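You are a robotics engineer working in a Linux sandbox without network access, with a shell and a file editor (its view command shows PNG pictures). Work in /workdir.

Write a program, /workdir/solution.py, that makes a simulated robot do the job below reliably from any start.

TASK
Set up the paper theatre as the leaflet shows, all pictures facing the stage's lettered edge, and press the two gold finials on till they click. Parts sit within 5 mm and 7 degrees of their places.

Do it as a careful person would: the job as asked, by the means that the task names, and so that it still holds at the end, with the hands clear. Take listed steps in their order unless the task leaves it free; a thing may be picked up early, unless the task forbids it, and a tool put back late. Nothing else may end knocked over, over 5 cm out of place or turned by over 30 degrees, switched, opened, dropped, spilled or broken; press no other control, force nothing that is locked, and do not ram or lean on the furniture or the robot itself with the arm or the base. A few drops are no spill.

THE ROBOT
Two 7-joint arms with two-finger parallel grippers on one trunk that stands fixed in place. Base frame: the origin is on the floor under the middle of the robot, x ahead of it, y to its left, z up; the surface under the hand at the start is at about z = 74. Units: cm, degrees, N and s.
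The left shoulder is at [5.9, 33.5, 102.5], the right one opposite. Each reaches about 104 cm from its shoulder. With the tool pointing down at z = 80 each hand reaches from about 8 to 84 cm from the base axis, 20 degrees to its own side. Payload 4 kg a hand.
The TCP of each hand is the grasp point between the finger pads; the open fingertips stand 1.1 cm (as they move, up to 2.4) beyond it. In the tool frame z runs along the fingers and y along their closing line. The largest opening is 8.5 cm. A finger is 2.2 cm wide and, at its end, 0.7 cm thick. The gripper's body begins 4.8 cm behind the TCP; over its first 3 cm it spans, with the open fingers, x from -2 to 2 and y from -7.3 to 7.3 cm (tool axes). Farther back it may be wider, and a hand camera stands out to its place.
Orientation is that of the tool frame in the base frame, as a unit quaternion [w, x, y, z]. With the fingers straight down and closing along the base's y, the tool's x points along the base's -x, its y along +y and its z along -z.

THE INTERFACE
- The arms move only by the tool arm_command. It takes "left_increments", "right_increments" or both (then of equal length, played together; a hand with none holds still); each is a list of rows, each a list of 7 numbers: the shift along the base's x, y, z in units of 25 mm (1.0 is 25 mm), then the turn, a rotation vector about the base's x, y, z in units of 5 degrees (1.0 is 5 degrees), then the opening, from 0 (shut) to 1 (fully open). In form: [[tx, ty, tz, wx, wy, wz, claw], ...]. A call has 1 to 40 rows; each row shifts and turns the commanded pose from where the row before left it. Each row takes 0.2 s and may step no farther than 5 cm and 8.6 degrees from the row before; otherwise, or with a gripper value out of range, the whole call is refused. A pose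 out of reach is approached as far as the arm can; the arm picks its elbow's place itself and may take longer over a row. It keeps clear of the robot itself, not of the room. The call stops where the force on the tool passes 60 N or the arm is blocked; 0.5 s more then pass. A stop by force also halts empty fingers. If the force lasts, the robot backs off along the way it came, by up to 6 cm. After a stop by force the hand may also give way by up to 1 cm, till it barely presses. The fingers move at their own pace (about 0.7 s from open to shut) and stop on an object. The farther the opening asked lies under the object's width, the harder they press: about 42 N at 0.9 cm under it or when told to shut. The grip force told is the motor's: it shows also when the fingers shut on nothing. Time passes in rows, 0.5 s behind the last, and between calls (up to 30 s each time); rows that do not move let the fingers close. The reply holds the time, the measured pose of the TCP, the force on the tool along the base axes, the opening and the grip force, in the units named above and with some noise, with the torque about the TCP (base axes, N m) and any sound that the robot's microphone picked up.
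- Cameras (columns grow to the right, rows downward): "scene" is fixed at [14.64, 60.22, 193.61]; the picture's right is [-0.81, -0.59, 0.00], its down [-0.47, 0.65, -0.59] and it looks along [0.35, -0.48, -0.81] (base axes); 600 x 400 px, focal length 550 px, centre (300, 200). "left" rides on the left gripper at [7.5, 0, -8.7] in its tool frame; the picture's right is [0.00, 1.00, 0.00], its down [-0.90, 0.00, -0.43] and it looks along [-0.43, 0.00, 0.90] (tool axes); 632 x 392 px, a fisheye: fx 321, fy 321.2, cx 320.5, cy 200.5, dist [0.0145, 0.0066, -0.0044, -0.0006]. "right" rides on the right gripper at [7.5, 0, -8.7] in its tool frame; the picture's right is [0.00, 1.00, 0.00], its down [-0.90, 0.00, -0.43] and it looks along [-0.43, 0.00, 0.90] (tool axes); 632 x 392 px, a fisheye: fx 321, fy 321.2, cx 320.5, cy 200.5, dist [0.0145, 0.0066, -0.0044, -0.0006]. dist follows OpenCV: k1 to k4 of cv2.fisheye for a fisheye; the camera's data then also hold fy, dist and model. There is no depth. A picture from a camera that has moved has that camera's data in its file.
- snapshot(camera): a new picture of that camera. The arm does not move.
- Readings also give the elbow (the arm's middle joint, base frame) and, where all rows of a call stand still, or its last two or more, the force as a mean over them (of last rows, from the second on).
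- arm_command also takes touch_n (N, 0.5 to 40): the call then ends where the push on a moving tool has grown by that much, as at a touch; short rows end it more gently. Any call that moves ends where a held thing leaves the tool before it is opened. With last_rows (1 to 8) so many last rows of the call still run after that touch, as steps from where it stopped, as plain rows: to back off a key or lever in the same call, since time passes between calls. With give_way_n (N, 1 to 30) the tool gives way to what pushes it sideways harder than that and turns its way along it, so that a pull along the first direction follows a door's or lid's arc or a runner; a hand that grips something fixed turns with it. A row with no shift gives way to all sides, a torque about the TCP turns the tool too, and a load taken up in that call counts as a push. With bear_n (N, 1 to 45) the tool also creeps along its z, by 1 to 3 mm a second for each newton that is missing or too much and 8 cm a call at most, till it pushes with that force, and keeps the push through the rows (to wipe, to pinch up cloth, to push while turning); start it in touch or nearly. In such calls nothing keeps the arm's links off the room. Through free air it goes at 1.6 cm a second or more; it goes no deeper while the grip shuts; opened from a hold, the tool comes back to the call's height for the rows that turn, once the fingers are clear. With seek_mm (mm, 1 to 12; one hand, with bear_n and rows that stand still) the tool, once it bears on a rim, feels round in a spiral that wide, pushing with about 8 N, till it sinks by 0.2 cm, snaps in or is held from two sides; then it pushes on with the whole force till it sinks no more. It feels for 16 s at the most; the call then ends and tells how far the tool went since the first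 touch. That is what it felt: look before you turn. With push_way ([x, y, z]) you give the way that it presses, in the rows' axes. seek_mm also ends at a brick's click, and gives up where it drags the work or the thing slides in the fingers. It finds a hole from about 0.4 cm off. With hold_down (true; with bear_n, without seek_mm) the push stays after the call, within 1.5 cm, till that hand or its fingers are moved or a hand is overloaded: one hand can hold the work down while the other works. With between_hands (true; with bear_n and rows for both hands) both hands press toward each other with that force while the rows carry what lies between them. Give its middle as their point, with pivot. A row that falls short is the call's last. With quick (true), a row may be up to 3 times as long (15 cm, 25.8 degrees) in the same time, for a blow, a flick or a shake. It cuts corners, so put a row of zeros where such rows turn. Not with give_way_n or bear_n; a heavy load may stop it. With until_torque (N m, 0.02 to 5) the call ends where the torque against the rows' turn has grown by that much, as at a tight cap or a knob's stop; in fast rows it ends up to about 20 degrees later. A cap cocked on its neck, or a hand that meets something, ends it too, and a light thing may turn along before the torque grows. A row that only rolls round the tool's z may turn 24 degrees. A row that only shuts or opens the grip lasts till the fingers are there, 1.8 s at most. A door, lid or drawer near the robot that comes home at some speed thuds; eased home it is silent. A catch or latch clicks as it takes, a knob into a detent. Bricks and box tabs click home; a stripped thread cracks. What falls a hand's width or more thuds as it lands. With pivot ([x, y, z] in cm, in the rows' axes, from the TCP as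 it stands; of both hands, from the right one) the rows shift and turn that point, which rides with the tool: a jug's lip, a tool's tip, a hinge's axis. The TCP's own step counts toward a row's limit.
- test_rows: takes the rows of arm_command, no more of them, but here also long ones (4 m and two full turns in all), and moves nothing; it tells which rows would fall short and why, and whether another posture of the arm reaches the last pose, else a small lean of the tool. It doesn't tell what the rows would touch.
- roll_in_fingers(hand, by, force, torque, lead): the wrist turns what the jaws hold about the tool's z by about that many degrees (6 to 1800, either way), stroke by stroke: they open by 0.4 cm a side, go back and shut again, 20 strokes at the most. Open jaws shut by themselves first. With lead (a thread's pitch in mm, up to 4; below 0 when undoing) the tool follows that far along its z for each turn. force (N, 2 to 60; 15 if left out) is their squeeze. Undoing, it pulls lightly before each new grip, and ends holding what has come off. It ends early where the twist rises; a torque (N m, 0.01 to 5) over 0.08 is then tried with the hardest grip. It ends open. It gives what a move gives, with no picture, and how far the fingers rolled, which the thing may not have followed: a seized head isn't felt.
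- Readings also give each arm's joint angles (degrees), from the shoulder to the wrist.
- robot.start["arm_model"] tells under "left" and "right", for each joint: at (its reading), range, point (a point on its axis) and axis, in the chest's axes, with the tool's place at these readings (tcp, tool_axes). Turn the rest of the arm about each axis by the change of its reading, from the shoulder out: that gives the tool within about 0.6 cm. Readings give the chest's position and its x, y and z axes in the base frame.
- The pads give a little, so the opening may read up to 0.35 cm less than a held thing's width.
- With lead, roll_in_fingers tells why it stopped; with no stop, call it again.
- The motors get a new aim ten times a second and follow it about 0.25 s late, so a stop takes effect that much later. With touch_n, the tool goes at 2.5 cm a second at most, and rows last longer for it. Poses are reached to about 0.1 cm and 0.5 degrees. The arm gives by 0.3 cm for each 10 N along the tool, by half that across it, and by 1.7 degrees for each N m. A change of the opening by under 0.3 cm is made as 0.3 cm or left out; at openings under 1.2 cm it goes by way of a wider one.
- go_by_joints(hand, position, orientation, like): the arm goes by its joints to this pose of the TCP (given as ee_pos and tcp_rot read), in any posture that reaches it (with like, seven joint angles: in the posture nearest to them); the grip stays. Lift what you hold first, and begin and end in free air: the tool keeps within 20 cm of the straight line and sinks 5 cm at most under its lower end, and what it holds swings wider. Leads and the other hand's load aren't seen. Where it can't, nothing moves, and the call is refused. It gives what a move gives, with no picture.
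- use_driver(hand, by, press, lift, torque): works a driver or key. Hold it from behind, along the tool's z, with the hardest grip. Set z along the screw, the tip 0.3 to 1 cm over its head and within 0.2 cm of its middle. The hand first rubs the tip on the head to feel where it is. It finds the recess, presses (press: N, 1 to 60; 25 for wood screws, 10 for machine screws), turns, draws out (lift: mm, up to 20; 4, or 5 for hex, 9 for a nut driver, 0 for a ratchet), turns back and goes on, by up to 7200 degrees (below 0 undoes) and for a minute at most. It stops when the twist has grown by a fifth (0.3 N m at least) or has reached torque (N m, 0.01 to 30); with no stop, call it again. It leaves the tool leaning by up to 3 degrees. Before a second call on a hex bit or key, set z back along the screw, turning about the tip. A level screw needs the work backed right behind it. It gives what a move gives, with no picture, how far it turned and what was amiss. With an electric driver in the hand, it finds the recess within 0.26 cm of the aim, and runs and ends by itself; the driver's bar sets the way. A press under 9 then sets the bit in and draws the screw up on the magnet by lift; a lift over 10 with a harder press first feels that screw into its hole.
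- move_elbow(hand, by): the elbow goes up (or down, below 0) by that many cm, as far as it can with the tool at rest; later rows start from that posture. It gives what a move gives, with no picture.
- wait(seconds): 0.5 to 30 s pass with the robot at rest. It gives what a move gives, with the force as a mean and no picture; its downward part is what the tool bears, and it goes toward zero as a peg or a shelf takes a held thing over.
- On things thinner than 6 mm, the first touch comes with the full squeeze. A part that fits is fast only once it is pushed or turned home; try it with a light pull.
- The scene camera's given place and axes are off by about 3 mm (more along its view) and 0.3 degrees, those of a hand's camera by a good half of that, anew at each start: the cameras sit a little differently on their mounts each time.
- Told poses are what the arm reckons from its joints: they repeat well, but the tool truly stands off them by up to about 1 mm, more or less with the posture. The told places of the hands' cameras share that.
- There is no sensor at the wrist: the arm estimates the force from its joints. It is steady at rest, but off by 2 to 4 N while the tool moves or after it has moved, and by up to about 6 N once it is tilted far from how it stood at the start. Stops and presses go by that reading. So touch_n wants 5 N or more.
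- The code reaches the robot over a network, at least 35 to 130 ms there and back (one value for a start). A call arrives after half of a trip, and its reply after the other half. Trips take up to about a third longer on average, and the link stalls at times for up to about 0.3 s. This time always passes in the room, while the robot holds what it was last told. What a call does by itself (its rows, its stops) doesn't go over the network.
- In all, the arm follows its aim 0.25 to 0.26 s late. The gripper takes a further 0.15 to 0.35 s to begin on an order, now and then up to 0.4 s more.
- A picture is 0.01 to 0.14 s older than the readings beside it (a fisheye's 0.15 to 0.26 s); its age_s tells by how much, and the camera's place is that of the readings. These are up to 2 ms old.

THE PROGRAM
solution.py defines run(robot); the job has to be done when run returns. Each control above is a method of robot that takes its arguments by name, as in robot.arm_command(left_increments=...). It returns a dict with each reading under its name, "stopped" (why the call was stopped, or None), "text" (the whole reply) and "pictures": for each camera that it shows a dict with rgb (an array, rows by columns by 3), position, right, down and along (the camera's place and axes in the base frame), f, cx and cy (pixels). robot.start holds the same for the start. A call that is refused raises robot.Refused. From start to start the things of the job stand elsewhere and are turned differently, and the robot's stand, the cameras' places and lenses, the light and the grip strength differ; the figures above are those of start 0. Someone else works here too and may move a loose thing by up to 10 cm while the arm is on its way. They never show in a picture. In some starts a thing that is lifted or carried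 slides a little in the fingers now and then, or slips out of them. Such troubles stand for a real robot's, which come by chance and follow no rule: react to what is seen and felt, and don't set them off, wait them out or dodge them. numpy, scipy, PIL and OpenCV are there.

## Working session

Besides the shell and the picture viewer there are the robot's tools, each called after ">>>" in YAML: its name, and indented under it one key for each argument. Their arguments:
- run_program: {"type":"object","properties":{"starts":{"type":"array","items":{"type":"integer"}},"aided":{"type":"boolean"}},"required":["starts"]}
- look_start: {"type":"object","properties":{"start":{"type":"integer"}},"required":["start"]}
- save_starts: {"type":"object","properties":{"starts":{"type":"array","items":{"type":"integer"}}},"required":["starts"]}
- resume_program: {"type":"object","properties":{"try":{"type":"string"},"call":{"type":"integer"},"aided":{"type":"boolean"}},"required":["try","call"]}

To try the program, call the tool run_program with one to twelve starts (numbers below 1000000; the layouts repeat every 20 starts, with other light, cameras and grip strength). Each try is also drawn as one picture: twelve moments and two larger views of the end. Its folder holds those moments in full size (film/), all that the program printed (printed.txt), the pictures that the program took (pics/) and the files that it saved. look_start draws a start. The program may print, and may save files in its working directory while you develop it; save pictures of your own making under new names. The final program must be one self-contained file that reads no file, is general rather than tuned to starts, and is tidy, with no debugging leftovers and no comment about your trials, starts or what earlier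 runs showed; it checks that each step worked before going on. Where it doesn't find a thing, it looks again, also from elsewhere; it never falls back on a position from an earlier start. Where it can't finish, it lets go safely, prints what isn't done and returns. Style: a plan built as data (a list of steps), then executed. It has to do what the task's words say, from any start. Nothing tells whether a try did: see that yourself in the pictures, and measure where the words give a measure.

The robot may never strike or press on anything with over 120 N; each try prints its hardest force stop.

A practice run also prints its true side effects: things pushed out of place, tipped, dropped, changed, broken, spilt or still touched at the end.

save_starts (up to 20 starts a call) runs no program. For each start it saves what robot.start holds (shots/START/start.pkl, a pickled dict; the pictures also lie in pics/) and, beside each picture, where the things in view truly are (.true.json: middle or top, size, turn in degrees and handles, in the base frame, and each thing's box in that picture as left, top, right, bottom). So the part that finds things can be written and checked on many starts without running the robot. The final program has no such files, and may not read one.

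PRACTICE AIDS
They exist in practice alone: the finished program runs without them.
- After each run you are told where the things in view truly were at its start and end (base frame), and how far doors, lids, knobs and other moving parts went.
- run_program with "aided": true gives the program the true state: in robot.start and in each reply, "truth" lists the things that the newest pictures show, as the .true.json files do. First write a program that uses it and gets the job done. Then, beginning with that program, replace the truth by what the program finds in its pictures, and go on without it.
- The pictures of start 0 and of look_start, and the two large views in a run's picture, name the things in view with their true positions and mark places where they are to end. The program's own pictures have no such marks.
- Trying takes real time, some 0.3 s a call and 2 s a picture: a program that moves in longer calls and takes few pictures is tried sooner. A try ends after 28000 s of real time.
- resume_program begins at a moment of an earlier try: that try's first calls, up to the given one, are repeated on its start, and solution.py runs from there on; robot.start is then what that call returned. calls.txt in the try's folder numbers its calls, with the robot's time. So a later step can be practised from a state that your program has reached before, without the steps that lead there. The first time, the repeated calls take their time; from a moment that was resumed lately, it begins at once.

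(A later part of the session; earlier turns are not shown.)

```bash
cd /workdir && cat src/g_skills.py src/h_plan.py
```

```text
# ---------------------------------------------------------------- taking and setting parts

PLAY = 1.2                      # how much wider than a part the fingers stand around it
LIFT = 2.0                      # how far a part is drawn straight up out of its board

# A way to take a part: the tool's pose in the base frame and in the part's, and the poses that lead there.
Hold = namedtuple("Hold", "merit take grip opening way", defaults=[None])


def rated_poses(arm, obstacles, part, pose, grip, rise, most_cost):
    """The tool poses for one grip on the variants of a part's pose: (merit, tool pose), the best first."""
    found, yaw = [], aim_of(arm.tool)[3]
    for variant, cost in part.variants:
        tool = pose @ variant @ grip
        spare, ease = arm.chain.spare(raised(tool, rise)), arm.chain.ease(tool)
        if cost > most_cost or spare < LEAST_SPARE + 0.1 or ease < 0 or cost and any(merit > 4 - cost for merit, _ in found):
            continue
        room = obstacles.clearance(tool, part.thickness + PLAY)
        if room > TIGHT + 0.05:
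            swing = abs(wrap(aim_of(tool)[3] - yaw))
            found.append((1.5 * min(room, 1.2) + 0.3 * min(spare, 4) + min(ease / 30, 1) - cost - swing / 300, tool))
    return sorted(found, key=lambda entry: -entry[0])


def holds_on(rig, arm, part):
    """The ways to take a part that stands upright."""
    obstacles = rig.obstacles(arm, part)
    return [Hold(merit + rating, take, grip, part.thickness + PLAY + 0.4 * abs(aim_of(inverse(part.pose) @ take)[5]))
            for grip, merit in part.grips for rating, take in rated_poses(arm, obstacles, part, part.pose, grip, LIFT, 7)[:3]]


def choose_hold(rig, arm, part, holds):
    """The best of these holds by which the part can also be set in its place, or None."""
    around, others = rig.obstacles(arm), rig.obstacles(arm, part)
    options = [(hold.merit + rating, index, put) for index, hold in enumerate(holds)
               for rating, put in rated_poses(arm, others, part, rig.scene.place_of(part), hold.grip, part.depth + 1, 2)[:4]]
    options.sort(key=lambda option: -option[0])

    @cache
    def way_to(index, end_room):
        return plan_route(arm.chain, around, arm.tool, arm.joints, holds[index].take, holds[index].opening, None, end_room)

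    for end_room, most in ((22, 12), (8, 50)):
        for _, index, put in options[:most]:
            hold, there = holds[index], way_to(index, end_room)
            if there and plan_route(arm.chain, others, raised(hold.take, LIFT), there[1], part.waiting(put),
                                    part.thickness, apply(inverse(hold.grip), part.points), end_room):
                return hold._replace(way=there[0])
    return None


def first_reachable(rig, arm, holds):
    obstacles = rig.obstacles(arm)
    for hold in holds:
        route = plan_route(arm.chain, obstacles, arm.tool, arm.joints, hold.take, hold.opening)
        if route:
            return hold._replace(way=route[0])
    return None


def pick_up(rig, arm, part, hold):
    """Brings the fingers around a part, shuts them, notes how it sits in them and lifts it."""
    rig.set_opening(arm, hold.opening)
    split = max((index + 1 for index, pose in enumerate(hold.way) if gap(pose, hold.take)[0] > 3.5), default=0)
    rig.follow(arm, hold.way[:split])
    check_unmoved(rig, part, rig.snapshot(arm))
    rig.follow(arm, hold.way[split:], touch_n=12)
    off = inverse(arm.tool) @ hold.take
    rig.set_opening(arm, 0.0)
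    if not 0.5 * part.thickness < arm.opening < hold.opening - PLAY + 0.3:
        rig.set_opening(arm, hold.opening)
        raise Trouble(f"the fingers missed the {part.name}")
    arm.load, arm.carried = part, nudge((off[0, 3], 0, off[2, 3], 0, rotvec(off)[1], 0)) @ inverse(hold.grip)
    part.put(None)
    rig.slide(arm, LIFT * UP, 0.7)


def take(rig, arm, part):
    """Looks at a part on its board, grips it and draws it out."""
    def best_hold():
        hold = choose_hold(rig, arm, part, holds_on(rig, arm, part))
        if hold is None:
            raise Trouble(f"the {arm.hand} hand finds no grip for the {part.name}")
        return hold

    board = part.base
    rig.set_opening(arm, part.thickness + PLAY)
    rig.raise_elbow(arm)
    near = best_hold().take
    beside = front_of(part.pose) if isinstance(part, CutOut) else aim_of(near)[3] + 90
    view = look_at(rig, arm, part, Sight(beside, 52, 19), near)
    track(rig, board, view)
    pose = measure(rig, part, [view], part.pose, part.leeway)
    if pose is None:
        raise Trouble(f"the {part.name} isn't to be seen on its board")
    part.put(pose, board)
    pick_up(rig, arm, part, best_hold())


def puts_for(rig, arm):
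    """The tool's poses with its load in its place, the best first."""
    part = arm.load
    rated = rated_poses(arm, rig.obstacles(arm), part, rig.scene.place_of(part), inverse(arm.carried), part.depth + 1, 2)
    return [put for _, put in rated[:10]]


def bring_over(rig, arm):
    """Carries the load to just over its place and looks at both there; gives the tool's pose at the place."""
    scene, part, puts = rig.scene, arm.load, puts_for(rig, arm)
    variant = inverse(scene.place_of(part)) @ puts[rig.go(arm, *map(part.waiting, puts))] @ arm.carried
    view = rig.snapshot(arm)
    held = part.in_fingers(view, arm.tool @ arm.carried)
    arm.carried = inverse(arm.tool) @ held
    if isinstance(part, Finial):
        return measure_peg(part, view, scene.place_of(part)) @ variant @ inverse(arm.carried)
    track(rig, scene.stage, view, part.boxes.moved(held))
    return scene.place_of(part) @ variant @ inverse(arm.carried)


def lower_into(rig, arm, put):
    """Lowers the load gently, then more firmly; tells how far short of the bottom it stays."""
    part, foot = arm.load, arm.carried[:3, 3]
    over = raised(put, max(arm.tool[2, 3] - put[2, 3], part.depth + 0.8))
    rig.drive(arm, [between(arm.sent, over, 0.5), over, raised(put, part.depth + 0.4)], still=1)
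    offset = (apply(put, foot) - apply(arm.tool, foot)) * (1, 1, 0)
    if norm(offset) > 0.07:
        rig.slide(arm, offset)
    rig.slide(arm, -(part.depth + 0.48) * UP, 0.25, touch_n=8)
    if 0.25 < arm.tool[2, 3] - put[2, 3] < part.depth + 0.25:
        rig.press(arm, 12)
    return arm.tool[2, 3] - put[2, 3]


def inspect_load(rig, arm):
    """Shows the load to the other hand's camera, to learn how it sits in the fingers now."""
    part, other, side = arm.load, rig.other(arm), 1 if arm.hand == "left" else -1
    grip = shift(*inverse(arm.carried)[:3, 3])
    rig.go(arm, *(placed(x, side * y, z, yaw) @ inverse(grip) @ inverse(arm.carried)
                  for z, (x, y), yaw in product((101, 108), ((36, 10), (42, 16)), 90 - side * np.array((90, 60, 115)))))
    rig.set_opening(other, 8.5)
    held, flat = arm.tool @ arm.carried, isinstance(part, CutOut)
    view = look_at(rig, other, part, Sight(front_of(held), 25, 23), pose=held)
    slides = [held @ grip @ nudge((x, 0, z, 0, angle, 0)) @ inverse(grip) for angle, x, z
              in product(range(-30, 31, 2), np.arange(-1.5, 1.6, 0.3), np.arange(-2.7, 1.6, 0.3) if flat else (0,))]
    guess = slides[match_poses(part.edges, slides, [view], 0.2).argmax()]
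    pose = measure(rig, part, [view], guess, (1, 0.05, flat, 0, 5, 0))
    rig.rest(other)
    if pose is None:
        raise Trouble(f"the {part.name} isn't to be seen in the fingers")
    slide = inverse(held) @ pose
    arm.carried = arm.carried @ nudge((slide[0, 3], 0, slide[2, 3], 0, rotvec(slide)[1], 0))


def let_go(rig, arm, base):
    part = arm.load
    part.put(arm.tool @ arm.carried, base)
    arm.load = None
    rig.set_opening(arm, arm.opening + (0.7 if isinstance(part, Finial) else PLAY))


def insert(rig, arm):
    """Brings the load into its place; where it doesn't go in, looks at it again and tries a little to each side."""
    part = arm.load
    for attempt in range(3):
        put = bring_over(rig, arm)
        across = unit(put[:3, 1] * (1, 1, 0))
        for x, y in ((0, 0), *part.pecks) if attempt or isinstance(part, Finial) else ((0, 0),):
            short = lower_into(rig, arm, shift(*x * np.cross(UP, across) + y * across) @ put)
            if short < part.slack:
                return
            rig.slide(arm, (max(part.depth - short, 0) + 1.2) * UP)
            if abs(short - part.depth) > 0.4:
                break
        if not isinstance(part, Finial):
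            inspect_load(rig, arm)
        if isinstance(part, Arch):
            sight_posts(rig, OTHER[arm.hand])
            rig.rest(rig.other(arm))
    raise Trouble(f"the {part.name} won't go into its place")


def confirm(rig, arm, part):
    """Sees that a part stands in its place, looking again from elsewhere before it says no."""
    stage = rig.scene.stage
    bearing = front_of(stage.pose) if isinstance(part, CutOut) else toward_arm(arm, part.pose)
    for swerve in (0, 35, -35):
        view = look_at(rig, arm, part, Sight(bearing + swerve, 52, 20))
        track(rig, stage, view)
        goal = rig.scene.place_of(part)
        pose = measure(rig, part, [view], goal, np.maximum(part.leeway, (0.3, 0.1, 0.3, 2.5, 3, 0)))
        if pose is not None and gap(pose, goal)[0] < 0.4 and gap(pose, goal)[1] < 5:
            return part.put(pose, stage)
    raise Trouble(f"the {part.name} doesn't stand in its place")


def set_part(rig, hand, name):
    arm, part = rig.arms[hand], rig.scene.parts[name]
    rig.rest(rig.other(arm))
    if part.base is not rig.scene.stage:
        if arm.load is None:
            if part.pose is None:
                rig.scene.return_to_board(part)
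            take(rig, arm, part)
        insert(rig, arm)
        let_go(rig, arm, rig.scene.stage)
    confirm(rig, arm, part)


def sight_posts(rig, hand):
    """The posts have play in their holes: sees from two sides how each of them leans."""
    arm, stage = rig.arms[hand], rig.scene.stage
    rig.rest(rig.other(arm))
    for post in map(rig.scene.parts.get, POSTS):
        views = list(islice(views_of(rig, arm, post, (-45, 45, -110, 110), 48, 20), 2))
        for view in views[-1:]:
            track(rig, stage, view)
        pose = measure(rig, post, views, rig.scene.place_of(post), post.leeway)
        if pose is None:
            raise Trouble(f"the {post.name} doesn't stand in its place")
        post.put(pose, stage)


# ---------------------------------------------------------------- the finials

def find_finial(rig, arm, part):
    """Finds a loose finial, and sees from close by how it lies."""
    searches = iter(FINIAL_SEARCH)
    while part.pose is None:
        aim = next(searches, None)
        if aim is None:
            raise Trouble(f"the {part.name} is nowhere to be seen")
        hover(rig, arm, aim)
        spot_finials(rig, [rig.snapshot(arm)])
    sides = views_of(rig, arm, part, (-50, 40, 130, -140, -95, 85) if part.pose[0, 3] > 45 else (-110, 150, 70, -60), 58, 17)
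    views = list(islice(sides, 1))
    spot_finials(rig, views)
    if views and part.pose is not None:
        part.put(measure_finial(rig, part, views + list(islice(sides, 1)), part.pose[:3, 3]))
    if part.pose is None:
        raise Trouble(f"the {part.name} isn't where it was seen")


def askew(grip, most_tilt):
    """How far from plumb a finial held so stays, with the tool tilted by up to so much and its camera on top."""
    x, y, z = -grip[2, :3]
    slant = np.degrees(np.arctan2(x, z))
    return np.hypot(wrap(slant - np.clip(slant, -most_tilt, 10)), np.degrees(np.arcsin(y)))


def holds_on_ball(rig, arm, part):
    """The ways to take a finial however it lies; first those by which it can be stood up."""
    obstacles, socket, holds = rig.obstacles(arm, part), -part.pose[:3, 2], []
    bearing = np.degrees(np.arctan2(socket[1], socket[0]))
    for swerve, tilt in product((-8, 8, *range(0, 360, 20)), (-30, -15, 0, 8, 16, 24, 32)):
        at_ball = tool_pose((*part.pose[:3, 3], bearing + swerve, tilt, 0))
        ease = arm.chain.ease(at_ball)
        if arm.chain.spare(raised(at_ball, LIFT + 2)) < LEAST_SPARE + 0.1 or ease < 6:
            continue
        x, y, z = socket @ at_ball[:3, :3]
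        opening = 2 * max(BALL_RADIUS, BALL_HEIGHT * abs(y) + COLLAR_RADIUS * np.hypot(x, z)) + PLAY
        for beyond, aside in ((0.7, 0), (0.5, 0), (0.35, 0), (0.5, 0.55), (0.5, -0.55), (0.2, 0)):
            take = at_ball @ shift(aside, 0, beyond - fingertip(part.thickness))
            if obstacles.clearance(take, opening) > TIGHT + 0.03:
                grip = inverse(part.pose) @ take
                merit = 4 * min(beyond, 0.6) - 2 * abs(aside) - 3 * abs(y) + min(ease / 30, 1) - abs(tilt) / 60
                stands = askew(grip, STANDING_TILT) < MOST_ASKEW - 1
                holds.append(Hold(merit + stands * (4 - askew(grip, STANDING_TILT - 10) / 15), take, grip, opening))
                break
    return sorted(holds, key=lambda hold: -hold.merit)


def take_finial(rig, arm, part):
    """Picks a finial up; if it stands upright, so that it can go on to its peg."""
    rig.raise_elbow(arm)
    rig.set_opening(arm, 8.5)
    find_finial(rig, arm, part)
    rig.raise_elbow(arm)
    hold = choose_hold(rig, arm, part, holds_on(rig, arm, part)) if part.pose[2, 2] > 0.99 else None
    hold = hold or first_reachable(rig, arm, holds_on_ball(rig, arm, part))
    if hold is None:
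        raise Trouble(f"the {arm.hand} hand finds no grip for the {part.name}")
    pick_up(rig, arm, part, hold)


def set_down(rig, arm):
    """Stands the finial on free table, or else lays it there with its socket pointing the way that the next grip needs."""
    part, chain, obstacles, options = arm.load, arm.chain, rig.obstacles(arm), []
    fingers, others = Gripper.at(part.thickness).points, bulk_of(rig.scene.standing() + rig.scene.slabs)
    spots = [spot for spot in np.array(FREE_SPOTS) if others.distance(spot[None] + UP) > 4.5]
    for yaw, tilt in product(range(0, 360, 12), range(-STANDING_TILT, 31, 6)):
        tool = tool_pose((0, 0, 0, yaw, tilt, 0))
        pose = tool @ arm.carried
        lean, bearing = np.degrees([np.arccos(np.clip(pose[2, 2], -1, 1)), np.arctan2(pose[1, 2], pose[0, 2])])
        rests = 9 - lean / 6 if lean < MOST_ASKEW else -abs(lean - 92) / 10 - abs(bearing) / 40
        rests -= max(-tilt - 30, 0) * max(abs(wrap(yaw)) - 25, 0) / 500
        resting = apply(pose, part.points)[:, 2].min()
        lowest = min(resting, apply(tool, fingers)[:, 2].min() - 0.12)
        for spot in spots if resting - lowest < 0.35 else ():
            put = shift(*spot - (*pose[:2, 3], lowest)) @ tool
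            if chain.ease(put) > 10:
                options.append((rests + min(chain.ease(put) / 15, 1.5) - abs(tilt) / 100, put))
    puts = (put for _, put in sorted(options, key=lambda option: -option[0])
            if obstacles.clearance(put, part.thickness + PLAY) > 0.1)
    rig.go(arm, *(raised(put, LIFT) for put in islice(puts, 150)))
    rig.slide(arm, (0.03 - LIFT) * UP, 0.4, touch_n=8)
    let_go(rig, arm, None)
    rig.slide(arm, LIFT * UP)


def grip_for_peg(rig, arm, part):
    """Takes a finial, and sets it down and takes it anew till the grip suits its peg."""
    for _ in range(5):
        if arm.load is None:
            take_finial(rig, arm, part)
        rig.raise_elbow(arm)
        if askew(inverse(arm.carried), 45) < 3 and any(rig.route(arm, part.waiting(put)) for put in puts_for(rig, arm)):
            return
        set_down(rig, arm)
    raise Trouble(f"no grip on the {part.name} suits its peg")


def press_on_top(rig, arm, part):
    """Pushes a finial that sits on its peg down with the shut fingertips."""
    rig.back_off(arm)
    rig.set_opening(arm, 0.0)
    yaw, obstacles = aim_of(arm.tool)[3], rig.obstacles(arm)
    tools = (tool_pose((*part.pose[:3, 3] + 0.8 * UP, yaw + swerve, tilt, 0)) @ shift(z=-BALL_RADIUS - fingertip(0))
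             for tilt, swerve in product((0, -10, -20, -30), (0, -40, 40, -80, 80, -130, 130, 180)))
    rig.go(arm, *(tool for tool in tools if arm.chain.spare(tool) > 2 and obstacles.clearance(tool, 0) > TIGHT))
    rig.press(arm, 30)
    rig.slide(arm, 2 * UP)


def press_finial(rig, hand, name):
    arm, part = rig.arms[hand], rig.scene.parts[name]
    rig.rest(rig.other(arm))
    if part.base is not rig.scene.stage:
        grip_for_peg(rig, arm, part)
        part.clicks_before = rig.clicks
        insert(rig, arm)
        rig.press(arm, 22)
        let_go(rig, arm, rig.scene.stage)
    confirm(rig, arm, part)
    if rig.clicks == part.clicks_before:
        press_on_top(rig, arm, part)
        confirm(rig, arm, part)
    if rig.clicks == part.clicks_before:
        raise Trouble(f"the {name} hasn't clicked")


STANDING_TILT, MOST_ASKEW = 72, 21
FREE_SPOTS = [(x, y, TABLE_Z) for x, y in product((36, 32, 40), (-28, -22, -34, -40))]
FINIAL_SEARCH = [(x, y, 100, yaw, tilt, 0) for x, y, yaw, tilt in
                 ((58, -32, 0, 0), (72, -36, 0, 15), (58, -42, 60, 0), (66, -18, -60, 0), (42, -28, 0, 0), (44, 0, 0, 0), (66, 10, 0, 10))]


# ---------------------------------------------------------------- the job

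PLAN = [
    (survey,),
    (calibrate, "right"),
    (calibrate, "left"),
    (set_part, "left", "cottage"),
    (set_part, "left", "fir tree"),
    (set_part, "right", "apple tree"),
    (set_part, "left", "backdrop"),
    (set_part, "left", "tulip"),
    (set_part, "left", "sunflower"),
    (set_part, "right", "pink flower"),
    (set_part, "left", "toadstool"),
    (set_part, "right", "snail"),
    (set_part, "right", "first post"),
    (set_part, "right", "second post"),
    (sight_posts, "right"),
    (set_part, "right", "arch"),
    (press_finial, "right", "first finial"),
    (press_finial, "right", "second finial"),
]


def carry_out(rig, action, arguments):
    """Does one step; after trouble it backs off, looks the table over and takes the step up again."""
    for attempt in range(4):
        try:
            if attempt:
                for arm in rig.arms.values():
                    rig.back_off(arm)
                survey(rig)
            action(rig, *arguments)
            return True
        except Trouble as trouble:
            print(trouble)
    return False


def run(robot):
    rig = Rig(robot)
    for action, *arguments in PLAN:
        if not carry_out(rig, action, arguments):
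            return
```

```bash
cd /workdir && cat src/a_geometry.py src/b_hand.py
```

```text
"""Sets up the paper theatre: cut-outs into their slots, then posts, arch and finials.

Lengths are in cm and angles in degrees, in the robot's base frame unless a name says otherwise.
A pose is a 4 x 4 matrix. Every part has its own frame with z up and its picture facing -y.
"""
from collections import namedtuple
from contextlib import suppress
from functools import cache, partial
from heapq import heappop, heappush
from itertools import islice, product

import cv2
import numpy as np
from scipy.optimize import least_squares
from scipy.spatial.transform import Rotation

HANDS = ("left", "right")
OTHER = {"left": "right", "right": "left"}
UP = np.array([0.0, 0.0, 1.0])


class Trouble(Exception):
    """A step can't go on the way it was begun."""


class Unseen(Trouble):
    """A thing can't be seen from the side that was asked for."""


# ---------------------------------------------------------------- geometry

def turn(axis, degrees):
    """The rotation about the x (0), y (1) or z (2) axis, as a pose."""
    c, s = np.cos(np.radians(degrees)), np.sin(np.radians(degrees))
    i, j = (axis + 1) % 3, (axis + 2) % 3
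    pose = np.eye(4)
    pose[i, i], pose[i, j], pose[j, i], pose[j, j] = c, -s, s, c
    return pose


def shift(x=0.0, y=0.0, z=0.0):
    pose = np.eye(4)
    pose[:3, 3] = x, y, z
    return pose


def placed(x, y, z, yaw=0.0):
    return shift(x, y, z) @ turn(2, yaw)


def raised(pose, height):
    return shift(z=height) @ pose


def nudge(six):
    """The pose made of a shift and a rotation vector in degrees."""
    pose = shift(*six[:3])
    pose[:3, :3] = cv2.Rodrigues(np.radians(np.asarray(six[3:], float)))[0]
    return pose


def inverse(pose):
    back = np.eye(4)
    back[:3, :3] = pose[:3, :3].T
    back[:3, 3] = -pose[:3, :3].T @ pose[:3, 3]
    return back


def apply(pose, points):
    return np.asarray(points, float) @ pose[:3, :3].T + pose[:3, 3]


def rotvec(matrix):
    return np.degrees(cv2.Rodrigues(np.ascontiguousarray(matrix[:3, :3]))[0].ravel())


def yaw_of(pose):
    return np.degrees(np.arctan2(pose[1, 0], pose[0, 0]))


def wrap(degrees):
    return (degrees + 180.0) % 360.0 - 180.0


def norm(vectors):
    return np.linalg.norm(vectors, axis=-1)


def unit(vectors):
    return vectors / (norm(vectors)[..., None] + 1e-12)


def gap(one, other):
    """How far two poses lie apart: (cm, degrees)."""
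    return norm(one[:3, 3] - other[:3, 3]), norm(rotvec(inverse(one) @ other))


def between(one, other, share):
    step = inverse(one) @ other
    return one @ nudge(share * np.concatenate([step[:3, 3], rotvec(step)]))


class Boxes:
    """A set of oriented boxes."""

    def __init__(self, poses=(), halves=()):
        self.poses = np.array(poses, float).reshape(-1, 4, 4)
        self.halves = np.array(halves, float).reshape(-1, 3)

    @classmethod
    def spanning(cls, *spans):
        """Upright boxes from (x0, x1, y0, y1, z0, z1)."""
        spans = np.array(spans, float).reshape(-1, 3, 2)
        return cls([shift(*middle) for middle in spans.mean(2)], np.abs(np.diff(spans)) / 2)

    def __add__(self, other):
        return Boxes(np.concatenate([self.poses, other.poses]), np.concatenate([self.halves, other.halves]))

    def moved(self, pose):
        return Boxes(pose @ self.poses, self.halves)

    def _local(self, points):
        return (points[None] - self.poses[:, None, :3, 3]) @ self.poses[:, :3, :3]

    def distance(self, points):
        """The least distance of any point from any box, below 0 inside."""
        if not len(points) or not len(self.poses):
            return np.inf
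        beyond = np.abs(self._local(points)) - self.halves[:, None]
        deepest = beyond.max(2).min()
        return deepest if deepest < 0 else np.sqrt((np.maximum(beyond, 0) ** 2).sum(2).min())

    def hide(self, eye, points, margin=0.15):
        """Which points have a box between them and the eye."""
        if not len(self.poses):
            return np.zeros(len(points), bool)
        origin = self._local(eye[None])
        way = self._local(points) - origin
        way[np.abs(way) < 1e-9] = 1e-9
        half = self.halves[:, None] + margin
        low, high = (-half - origin) / way, (half - origin) / way
        enter, leave = np.minimum(low, high).max(2), np.maximum(low, high).min(2)
        return ((enter < leave) & (enter > 0) & (enter < 1)).any(0)

    def outline(self, spacing=2.0):
        """Points along the boxes' edges."""
        points = [np.zeros((0, 3))]
        for pose, half in zip(self.poses, self.halves):
            for axis, a, b in product(range(3), (-1, 1), (-1, 1)):
                along = np.linspace(-1, 1, int(2 * half[axis] / spacing) + 2)
                edge = np.roll(np.stack([along, a + 0 * along, b + 0 * along], 1), axis, 1)
                points.append(apply(pose, edge * half))
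        return np.concatenate(points)


# ---------------------------------------------------------------- the hand and the arm

def tool_pose(aim):
    """An aim is (x, y, z, yaw, tilt, lean). Tilt swings the tool about its closing line, lean across it."""
    return shift(*aim[:3]) @ turn(2, aim[3]) @ turn(0, aim[5]) @ turn(1, 180 - aim[4])


def aim_of(pose):
    yaw, lean = np.arctan2(-pose[0, 1], pose[1, 1]), np.arcsin(np.clip(pose[2, 1], -1, 1))
    return np.array([*pose[:3, 3], *np.degrees([yaw, np.arctan2(-pose[2, 0], -pose[2, 2]), lean])])


def pose_of(position, quaternion):
    pose = shift(*position)
    pose[:3, :3] = Rotation.from_quat(np.roll(quaternion, -1)).as_matrix()
    return pose


def pose_from_axes(position, axes):
    pose = shift(*position)
    pose[:3, :3] = Rotation.from_matrix(np.transpose(axes)).as_matrix()
    return pose


def finger_swing(opening):
    return np.arcsin((opening / 2 - 0.55) / 5.75)


def fingertip(opening):
    """How far the fingertips stand beyond the TCP."""
    return 2.42 + 5.75 * (np.cos(finger_swing(opening)) - 1)


def strut(start, end, half_width, half_thickness):
    """A box between two points (y, z) of the tool's closing plane."""
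    way = np.subtract(end, start)
    pose = shift(0, *(np.add(start, end) / 2)) @ turn(0, np.degrees(np.arctan2(way[1], way[0])))
    return Boxes([pose], [(half_width, norm(way) / 2 + 0.3, half_thickness)])


class Gripper:
    """The bulk of a hand in its tool frame, at one opening."""

    known = {}

    def __init__(self, opening):
        a, tip = opening / 2, fingertip(opening)
        drive = np.radians(40) - finger_swing(opening)
        knuckle = (3.06 + 3.15 * np.cos(drive) + 0.38 * np.sin(drive), -8.3 + 3.15 * np.sin(drive) - 0.38 * np.cos(drive))
        finger = (Boxes.spanning((-0.85, 0.85, a, a + 0.7, tip - 1, tip), (-1.1, 1.1, a, a + 0.7, tip - 1, tip - 0.25),
                                 (-1.1, 1.1, a, a + 1.35, tip - 3.7, tip - 0.65),
                                 (-1.55, 1.55, a + 0.15, a + 1.7, tip - 5.6, tip - 3.7))
                  + strut((a + 2.55, tip - 5.05), knuckle, 1.4, 0.6)
                  + strut((a + 0.9, tip - 4.4), (1.32, -7.7), 1.95, 0.6) + strut((3.06, -8.3), knuckle, 1.2, 0.7))
        self.fingers = finger + finger.moved(turn(2, 180))
        self.body = Boxes.spanning((-2, 2, -3.5, 3.5, -8, -4.8), (-3.8, 3.8, -4.4, 4.4, -15, -7.8),
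                                   (-4.7, 4.7, -4.7, 4.7, -35, -15), (3, 11, -2.6, 2.6, -14, -7),
                                   (0, 9.5, -5, 5, -21, -14))
        self.boxes = self.fingers + self.body
        self.points = self.boxes.outline(2.5)

    @classmethod
    def at(cls, opening):
        opening = round(float(np.clip(opening, 0, 8.5)), 1)
        if opening not in cls.known:
            cls.known[opening] = cls(opening)
        return cls.known[opening]


class Chain:
    """An arm's joints. It follows a tool pose with the least joint motion, as the robot does."""

    def __init__(self, model, chest):
        self.zero, self.limits = np.radians(model["at"]), np.radians(model["range"])
        self.limits[5, 0] = np.radians(6)       # a straight wrist would swing the elbow out
        self.points, self.axes = apply(chest, model["point"]), unit(np.array(model["axis"]) @ chest[:3, :3].T)
        self.tool = chest @ pose_from_axes(model["tcp"], model["tool_axes"])
        self.cross = np.array([np.cross(np.eye(3), axis) for axis in self.axes])
        self.shoulder, self.roll_sense = self.points[1], -np.sign(self.axes[6] @ self.tool[:3, 2])
        self.wrist = apply(inverse(self.tool), self.points[5])
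        self.upper, self.lower = norm(self.points[3] - self.points[1]), norm(self.points[5] - self.points[3])
        self.length = self.upper + self.lower

    def forward(self, joints):
        """The tool's pose, and each joint's place and axis."""
        angles = (joints - self.zero)[:, None, None]
        moves = np.tile(np.eye(4), (7, 1, 1))
        moves[:, :3, :3] += np.sin(angles) * self.cross + (1 - np.cos(angles)) * self.cross @ self.cross
        moves[:, :3, 3] = self.points - (moves[:, :3, :3] @ self.points[..., None])[..., 0]
        for index in range(1, 7):
            moves[index] = moves[index - 1] @ moves[index]
        places = (moves[:, :3, :3] @ self.points[..., None])[..., 0] + moves[:, :3, 3]
        return moves[6] @ self.tool, places, (moves[:, :3, :3] @ self.axes[..., None])[..., 0]

    def spare(self, pose):
        """How much farther the arm could stretch at this tool pose."""
        return self.length - norm(apply(pose, self.wrist) - self.shoulder)

    def ease(self, pose):
        """About how many degrees elbow and wrist would have left at this tool pose, with the elbow up."""
        stretch = apply(pose, self.wrist) - self.shoulder
        span, line = min(norm(stretch), self.length - 1e-3), unit(stretch)
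        side = unit(np.cross(UP, line))
        along = (span ** 2 + self.upper ** 2 - self.lower ** 2) / (2 * span)
        elbow = along * line + np.sqrt(max(self.upper ** 2 - along ** 2, 0)) * np.cross(line, side)
        forearm, way = unit(stretch - elbow), pose[:3, 2]
        joints = np.array([np.arccos(unit(elbow) @ forearm), np.arctan2(way @ side, way @ np.cross(side, forearm)),
                           np.arccos(way @ forearm)])
        return np.degrees(min((self.limits[3:6, 1] - np.abs(joints)).min(), joints[2] - self.limits[5, 0]))

    def drawn_in(self, pose, spare):
        """The pose, leant by up to 8 degrees and then moved toward the shoulder till the arm has so much to spare."""
        for _ in range(2):
            excess, stretch = spare - self.spare(pose), apply(inverse(pose), self.shoulder) - self.wrist
            if excess <= 0:
                return pose
            axis = np.cross(self.wrist, unit(stretch))
            pose = pose @ nudge((0, 0, 0, *unit(axis) * min(4, np.degrees(excess / norm(axis)))))
        stretch = apply(pose, self.wrist) - self.shoulder
        excess = norm(stretch[:2]) - np.sqrt(max((self.length - spare) ** 2 - stretch[2] ** 2, 0))
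        return shift(*(-max(excess, 0) * unit(stretch[:2]))) @ pose

    @staticmethod
    def jacobian(tool, places, axes):
        arms = (tool[:3, 3] - places) / 100
        return np.concatenate([axes[:, [1, 2, 0]] * arms[:, [2, 0, 1]] - axes[:, [2, 0, 1]] * arms[:, [1, 2, 0]], axes], 1).T

    def follow(self, joints, pose):
        """The joints after a short move to this pose (None if it isn't reached) and the joints' places."""
        for _ in range(12):
            tool, places, axes = self.forward(joints)
            error = np.concatenate([(pose[:3, 3] - tool[:3, 3]) / 100, np.radians(rotvec(pose @ inverse(tool)))])
            if np.abs(error).max() < 8e-4:
                return joints, places
            jacobian = self.jacobian(tool, places, axes)
            change = jacobian.T @ np.linalg.solve(jacobian @ jacobian.T + 2e-5 * np.eye(6), error)
            joints = joints + change * min(1.0, 0.15 / np.abs(change).max())
        return None, places

    def sag(self, joints):
        """How much higher the elbow could stand with the tool at rest."""
        shoulder, elbow, wrist = self.forward(joints)[1][1::2]
        line = unit(wrist - shoulder)
        out = elbow - shoulder - (elbow - shoulder) @ line * line
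        return norm(out) * norm(line[:2]) - out[2]

    def headroom(self, joints):
        """How much of that sag can be taken out before a joint comes near its end."""
        start, least = self.sag(joints), min(self.room(joints), 14)
        while True:
            idle = 0.02 * np.linalg.svd(self.jacobian(*self.forward(joints)))[2][-1]
            higher = min(joints + idle, joints - idle, key=self.sag)
            if self.sag(higher) < 0.7 or self.sag(higher) > self.sag(joints) - 0.01 or self.room(higher) < least:
                return start - self.sag(joints)
            joints = higher

    def room(self, joints):
        """How many degrees the joints have left, the elbow's stretch apart."""
        left = np.minimum(joints - self.limits[:, 0], self.limits[:, 1] - joints)
        left[3] = self.limits[3, 1] - joints[3] if joints[3] > self.limits[3, 0] else 0.0
        return np.degrees(left.min())


def along_links(places):
    """Points along the upper arm and the forearm."""
    return np.concatenate([np.linspace(places[1], places[3], 7)[2:-1], np.linspace(places[3], places[5], 6)])
```

```bash
cd /workdir && cat src/e_motion.py
```

```text
# ---------------------------------------------------------------- the scene

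TABLE_AND_MAST = Boxes.spanning((-20, 130, -100, 150, TABLE_Z - 10, TABLE_Z), (-15, 6, -5, 5, 0, 250))
SHOULDERS = Boxes.spanning((-5, 17, -50, 50, TABLE_Z, 115))

# The room that the hands leave to the right wall, the leaflet and the kit till they have been seen.
UNSEEN_WALL = -56.0
UNSEEN_LEAFLET = Boxes.spanning((-34, 34, 0, 20, 0, 31)).moved(placed(80, 0, TABLE_Z, -90) @ turn(0, -32))
UNSEEN_KIT = Boxes.spanning((38, 110, -60, 60, TABLE_Z, TABLE_Z + 21))


def bulk_of(things):
    return sum((thing.boxes.moved(thing.pose) for thing in things), Boxes())


class Scene:
    """The room and the kit, as last seen."""

    def __init__(self):
        self.wall, self.leaflet = UNSEEN_WALL, Leaflet()
        self.stage = Slab("stage", STAGE_SIZE, WOOD_TO_TABLE, STAGE_HOLLOWS)
        self.boards = [Slab(name, BOARD_SIZE, GREY_TO_TABLE, extras=RAILS if "arch" in BOARDS[name] else Boxes())
                       for name in BOARDS]
        self.slabs = [self.stage, *self.boards]
        self.parts = {part.name: part for part in [*map(CutOut, SLOTS), *map(Post, POSTS), Arch(), *map(Finial, FINIALS)]}
        for part in self.parts.values():
            self.return_to_board(part)

    def return_to_board(self, part):
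        """Expects the part where the kit's boards carry it."""
        for board in self.boards:
            if part.name in BOARDS[board.name]:
                part.base, part.local = board, placed(*BOARDS[board.name][part.name])

    def standing(self, *but):
        """The parts whose places are known."""
        return [part for part in self.parts.values() if part.pose is not None and part not in but]

    def riders(self, slab):
        return [part for part in self.parts.values() if part.base is slab]

    def place_of(self, part):
        """Where a part belongs: in the stage, on the pegs as they were seen to lean, or on the arch as it was seen."""
        place, arch, posts = self.stage.pose @ PLACES[part.name], self.parts["arch"], [self.parts[post] for post in POSTS]
        if part.name in FINIALS and arch.base is self.stage:
            place[:2, 3] = (arch.pose @ inverse(PLACES["arch"]) @ PLACES[part.name])[:2, 3]
        if part is arch and all(post.base is self.stage for post in posts):
            pegs = apply(inverse(place), [apply(post.pose, POST_HEIGHT * UP) for post in posts])
            place = place @ placed(*pegs.mean(0)[:2], 0, np.degrees((pegs[0, 1] - pegs[1, 1]) / (2 * POST_X)))
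        return place

    def ground(self, spots):
        """The height of the table or slab under each of these points."""
        heights = np.full(len(spots), TABLE_Z)
        for slab in self.slabs:
            local = apply(inverse(slab.pose), np.insert(spots[:, :2], 2, slab.top, 1))
            heights[(np.abs(local) < slab.size / 2).all(1)] = slab.top
        return heights

    def furniture(self):
        room = TABLE_AND_MAST + Boxes.spanning((-50, 130, self.wall - 30, self.wall, 0, 250))
        room += UNSEEN_LEAFLET if self.leaflet.pose is None else bulk_of([self.leaflet])
        return room + (UNSEEN_KIT if any(slab.pose is None for slab in self.slabs) else bulk_of(self.slabs))

    def screens(self, *but):
        """What may hide a thing from a camera."""
        slabs = [slab for slab in self.slabs if slab.pose is not None and slab not in but]
        return bulk_of(self.standing(*but)) + bulk_of(slabs).moved(shift(z=-0.2))


# ---------------------------------------------------------------- planning moves

STRIDE, SWING = 1.5, 2.7        # spacing of the poses that are checked along a way
TIGHT, ROOMY = 0.2, 1.5         # clearance wanted next to the work and on the way
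LEAST_SPARE = 0.5               # how much the arm stays short of its full stretch
FOREARM_ROLL = 11               # degrees a row; beyond that the elbow's way can't be foreseen
LINK_RADIUS = 7.5
KIT_TOP = 98.0


class Arm:
    """One arm: its last readings, the pose it was sent to, its camera, and its load (at 'carried' in the tool's frame)."""

    def __init__(self, hand, start):
        self.hand, self.lens = hand, start["pictures"][hand]
        self.chain = Chain(start["arm_model"][hand], pose_from_axes(start["chest position"], start["chest axes"]))
        self.read(start)
        self.camera, self.mount = inverse(self.tool) @ told_pose(self.lens), np.zeros(6)
        self.sent, self.asked, self.load, self.carried = self.tool, min(self.opening, 8.5), None, None

    def read(self, reply):
        self.tool = pose_of(reply[f"{self.hand}_ee_pos"], reply[f"{self.hand}_tcp_rot"])
        self.joints = np.radians(reply[f"{self.hand}_joint angles"])
        self.opening, self.force = reply[f"{self.hand}_opening"], np.array(reply[f"{self.hand}_wrist_force"])

    def bulk(self, but=None):
        boxes = Gripper.at(self.opening).boxes
        return (boxes if self.load in (None, but) else boxes + self.load.boxes.moved(self.carried)).moved(self.tool)

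    def load_points(self):
        return None if self.load is None else apply(self.carried, self.load.points)


class Obstacles:
    """What one arm, its hand and its load must keep clear of."""

    def __init__(self, scene, other, but=()):
        parts = scene.standing(*but)
        slabs = [slab for slab in scene.slabs if slab.pose is not None]
        self.points = np.concatenate([apply(other.tool, Gripper.at(other.opening).points)]
                                     + [apply(thing.pose, thing.points) for thing in parts + slabs])
        solids = scene.furniture() + other.bulk()
        self.solids, self.all = solids + SHOULDERS, solids + bulk_of(parts)
        self.links = along_links(other.chain.forward(other.joints)[1])

    def clearance(self, tool, opening, load=None):
        gripper = Gripper.at(opening)
        near = apply(inverse(tool), self.points)
        near = near[(np.abs(near - (3, 0, -15)) < (10.5, 9.5, 21)).all(1)]
        least = min(2.0, gripper.boxes.distance(near), self.solids.distance(apply(tool, gripper.points)))
        return least if load is None else min(least, self.all.distance(apply(tool, load)))

    def link_room(self, places):
        links = along_links(places)
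        return min(self.all.distance(links), norm(links[:, None] - self.links).min() - LINK_RADIUS) - LINK_RADIUS


def ways(start, goal, upright):
    """Corners of ways between two aims, ever higher and nearer to the robot; upright ones travel with the tool plumb."""
    if not upright:
        yield [start, goal]
    low, tried = min(start[2], goal[2]), set()
    detours = product((1.5, 4, 7, 10, 13, 16, 20, 24, 29, 35), (0, 8, 16, 28))
    for rise, back in sorted(detours, key=lambda detour: 2 * detour[0] + 1.5 * detour[1]):
        up, over = start.copy(), goal.copy()
        up[2], over[2] = max(start[2], min(low + rise, 118)), max(goal[2], min(low + rise, 118))
        if (up[2], over[2], back) not in tried:
            tried.add((up[2], over[2], back))
            near = [(aim - (np.clip(aim[0] - 38, 0, back), 0, 0, 0, 0, 0)) * (1, 1, 1, 1, not upright, not upright)
                    for aim in (up, over)]
            yield [start, up, *near, over, goal]


def clear_poses(chain, corners, clearance, tight):
    """Poses for the rows along these corners, closer together in narrow places; None if something is in the way."""
    aims, ends = [corners[0]], set()
    for start, end in zip(corners, corners[1:]):
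        count = int(np.ceil(max(norm((end - start)[:3]) / STRIDE, norm((end - start)[3:]) / SWING) - 1e-6))
        aims += list(np.linspace(start, end, count + 1)[1:])
        ends.add(len(aims) - 1)
    poses, rooms = {}, {}
    for index in sorted(range(1, len(aims)), key=lambda index: -(index & -index)):
        pose = chain.drawn_in(tool_pose(aims[index]), LEAST_SPARE)
        away = min(0.3 * norm(pose[:2, 3] - end[:2]) + 0.04 * norm(aims[index][3:] - end[3:]) + least
                   for end, least in ((corners[0], tight), (corners[-1], TIGHT)))
        poses[index], rooms[index] = pose, clearance(pose)
        if rooms[index] < min(ROOMY, away):
            return None
    chosen, last = [], 0
    for index in range(1, len(aims)):
        if index in ends or rooms[index] < ROOMY or index - last >= 3:
            chosen += [poses[index]] * (2 if index in ends else 1)
            last = index
    return chosen


def plan_route(chain, obstacles, start, joints, goal, opening, load=None, end_room=8):
    """A free way between two tool poses that leaves the joints end_room degrees: (its poses, those joints), or None."""
    def clearance(pose):
        return obstacles.clearance(pose, opening, load)

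    def paced(poses):
        rows, reached = [], joints
        for before, pose in zip([start, *poses], poses):
            earlier, (reached, places) = reached, chain.follow(reached, pose)
            if reached is None or chain.room(reached) < joint_room or obstacles.link_room(places) < link_room:
                return None
            count = int(np.degrees(abs(reached[4] - earlier[4])) / FOREARM_ROLL) + 1
            if count > 3:
                return None
            rows += [between(before, pose, index / count) for index in range(1, count)] + [pose]
        return (rows, reached) if chain.room(reached) >= end_room else None

    if chain.spare(goal) < LEAST_SPARE or clearance(goal) < TIGHT:
        return None
    tight = min(TIGHT, clearance(start) - 0.05)
    joint_room = min(5.0, chain.room(joints) - 1)
    link_room = min(0.0, obstacles.link_room(chain.forward(joints)[1]) - 0.5)
    first, last = aim_of(start), aim_of(goal)
    nearest = wrap(last[3] - first[3])
    tilted = max(abs(first[4]), abs(last[4])) > 25
    for spin, upright in product(sorted((nearest, nearest - 360, nearest + 360), key=abs), (False, True) if tilted else (False,)):
        last[3], misfits = first[3] + spin, 0
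        if abs(np.degrees(joints[6] + joints[4] * np.cos(joints[5])) + chain.roll_sense * spin) > 270:
            continue
        for corners in ways(first, last, upright):
            poses = clear_poses(chain, corners, clearance, tight)
            if poses is not None:
                route, misfits = paced(poses), misfits + 1
                if route is not None:
                    return route
                if misfits >= 3:
                    break
    return None


# ---------------------------------------------------------------- the robot

RESTS = {"left": tool_pose((40, 40, 105, 60, 0, 0)), "right": tool_pose((39, -36, 105, -60, 0, 0))}


class Rig:
    """The robot's arms and cameras, and the scene as they have seen it."""

    def __init__(self, robot):
        self.robot, self.scene, self.clicks = robot, Scene(), 0
        self.arms = {hand: Arm(hand, robot.start) for hand in HANDS}

    def other(self, arm):
        return self.arms[OTHER[arm.hand]]

    def obstacles(self, arm, *but):
        return Obstacles(self.scene, self.other(arm), but)

    def view(self, picture, mount=np.zeros(6)):
        return View(picture, mount, sum((arm.bulk(arm.load) for arm in self.arms.values()), Boxes()))

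    def snapshot(self, arm):
        return self.view(self.robot.snapshot(camera=arm.hand)["pictures"][arm.hand], arm.mount)

    def command(self, arm, moves, **options):
        """Plays moves (a shift and a rotation vector each). Only a call that feels its way may end early."""
        steps = []
        for move in np.array(moves, float).reshape(-1, 6):
            count = int(np.ceil(max(norm(move[:3]) / 4.9, norm(move[3:]) / 8.5, 1)))
            steps += [move / count] * count
        for first in range(0, len(steps), 40):
            rows = [[*(step / (2.5, 2.5, 2.5, 5, 5, 5)).tolist(), float(arm.asked / 8.5)] for step in steps[first:first + 40]]
            try:
                reply = self.robot.arm_command(**{f"{arm.hand}_increments": rows}, **options)
            except self.robot.Refused as refusal:
                raise Trouble(f"a move was refused: {refusal}")
            for step in steps[first:first + 40]:
                arm.sent = shift(*arm.sent[:3, 3] + step[:3]) @ nudge((0, 0, 0, *step[3:])) @ shift(*-arm.sent[:3, 3]) @ arm.sent
            for each in self.arms.values():
                each.read(reply)
            astray = (np.array(gap(arm.sent, arm.tool)) > (0.2, 0.6)).any()
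            if reply["stopped"] or not options:
                arm.sent = between(arm.sent, arm.tool, 1.0 if astray or reply["stopped"] else 0.4)
            self.clicks += "snap" in str(reply.get("heard"))
            if arm.load is not None and arm.opening < 0.5 * arm.load.thickness:
                lost, arm.load = arm.load, None
                raise Trouble(f"the {lost.name} slipped out of the fingers")
            if reply["stopped"]:
                if not options:
                    raise Trouble(reply["stopped"])
                break
        return reply

    def drive(self, arm, poses, still=0, **options):
        """Moves through tool poses."""
        moves = [[*(after[:3, 3] - before[:3, 3]), *rotvec(after @ inverse(before))]
                 for before, after in zip([arm.sent, *poses], poses)]
        return self.command(arm, moves + [np.zeros(6)] * still, **options)

    def slide(self, arm, offset, stride=1.0, **options):
        """Moves straight, by so many cm a row."""
        count = max(1, int(np.ceil(norm(offset) / stride)))
        return self.command(arm, [[*(np.array(offset) / count), 0, 0, 0]] * count, **options)

    def press(self, arm, force):
        """Pushes straight down till the force has grown by so much; the arm is soft, so its aim goes deep."""
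        self.slide(arm, -(1.5 + force / 7) * UP, 0.18, touch_n=force)

    def set_opening(self, arm, opening):
        if abs(opening - arm.asked) > 0.05:
            arm.asked = opening
            self.command(arm, np.zeros(6))

    def route(self, arm, goal):
        return plan_route(arm.chain, self.obstacles(arm), arm.tool, arm.joints, goal, arm.opening, arm.load_points())

    def follow(self, arm, poses, **options):
        if poses and self.drive(arm, poses, still=0 if options else 1, **options)["stopped"]:
            raise Trouble(f"the {arm.hand} hand touched something on its way")
        if poses and gap(poses[-1], arm.tool)[0] > 1.5:
            raise Trouble(f"the {arm.hand} arm fell short")

    def go(self, arm, *goals):
        """Goes to the first of these poses to which there is a free way, and tells its index."""
        for index, goal in enumerate(goals):
            route = self.route(arm, goal)
            if route is not None:
                self.follow(arm, route[0])
                return index
        raise Trouble(f"the {arm.hand} hand has no free way")

    def raise_elbow(self, arm):
        """The elbow drifts aside over many moves; this brings it back up, away from wall and mast."""
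        if arm.chain.sag(arm.joints) - arm.chain.headroom(arm.joints) > 5 and self.route(arm, RESTS[arm.hand]):
            self.rest(arm)
        rise = arm.chain.headroom(arm.joints)
        if rise > 2:
            arm.read(self.robot.move_elbow(hand=arm.hand, by=float(rise)))

    def back_off(self, arm):
        """Draws the hand straight up till it and its load are above the kit."""
        rise = KIT_TOP - arm.bulk().outline()[:, 2].min()
        if rise > 1 and self.obstacles(arm).clearance(arm.tool, arm.opening, arm.load_points()) < 2:
            self.drive(arm, [arm.chain.drawn_in(raised(arm.tool, height), LEAST_SPARE)
                             for height in np.linspace(0, min(rise, 12), 9)[1:]], touch_n=20)

    def rest(self, arm):
        """Takes the hand out of the other's way."""
        if gap(arm.tool, RESTS[arm.hand])[0] > 2:
            self.go(arm, RESTS[arm.hand])
```

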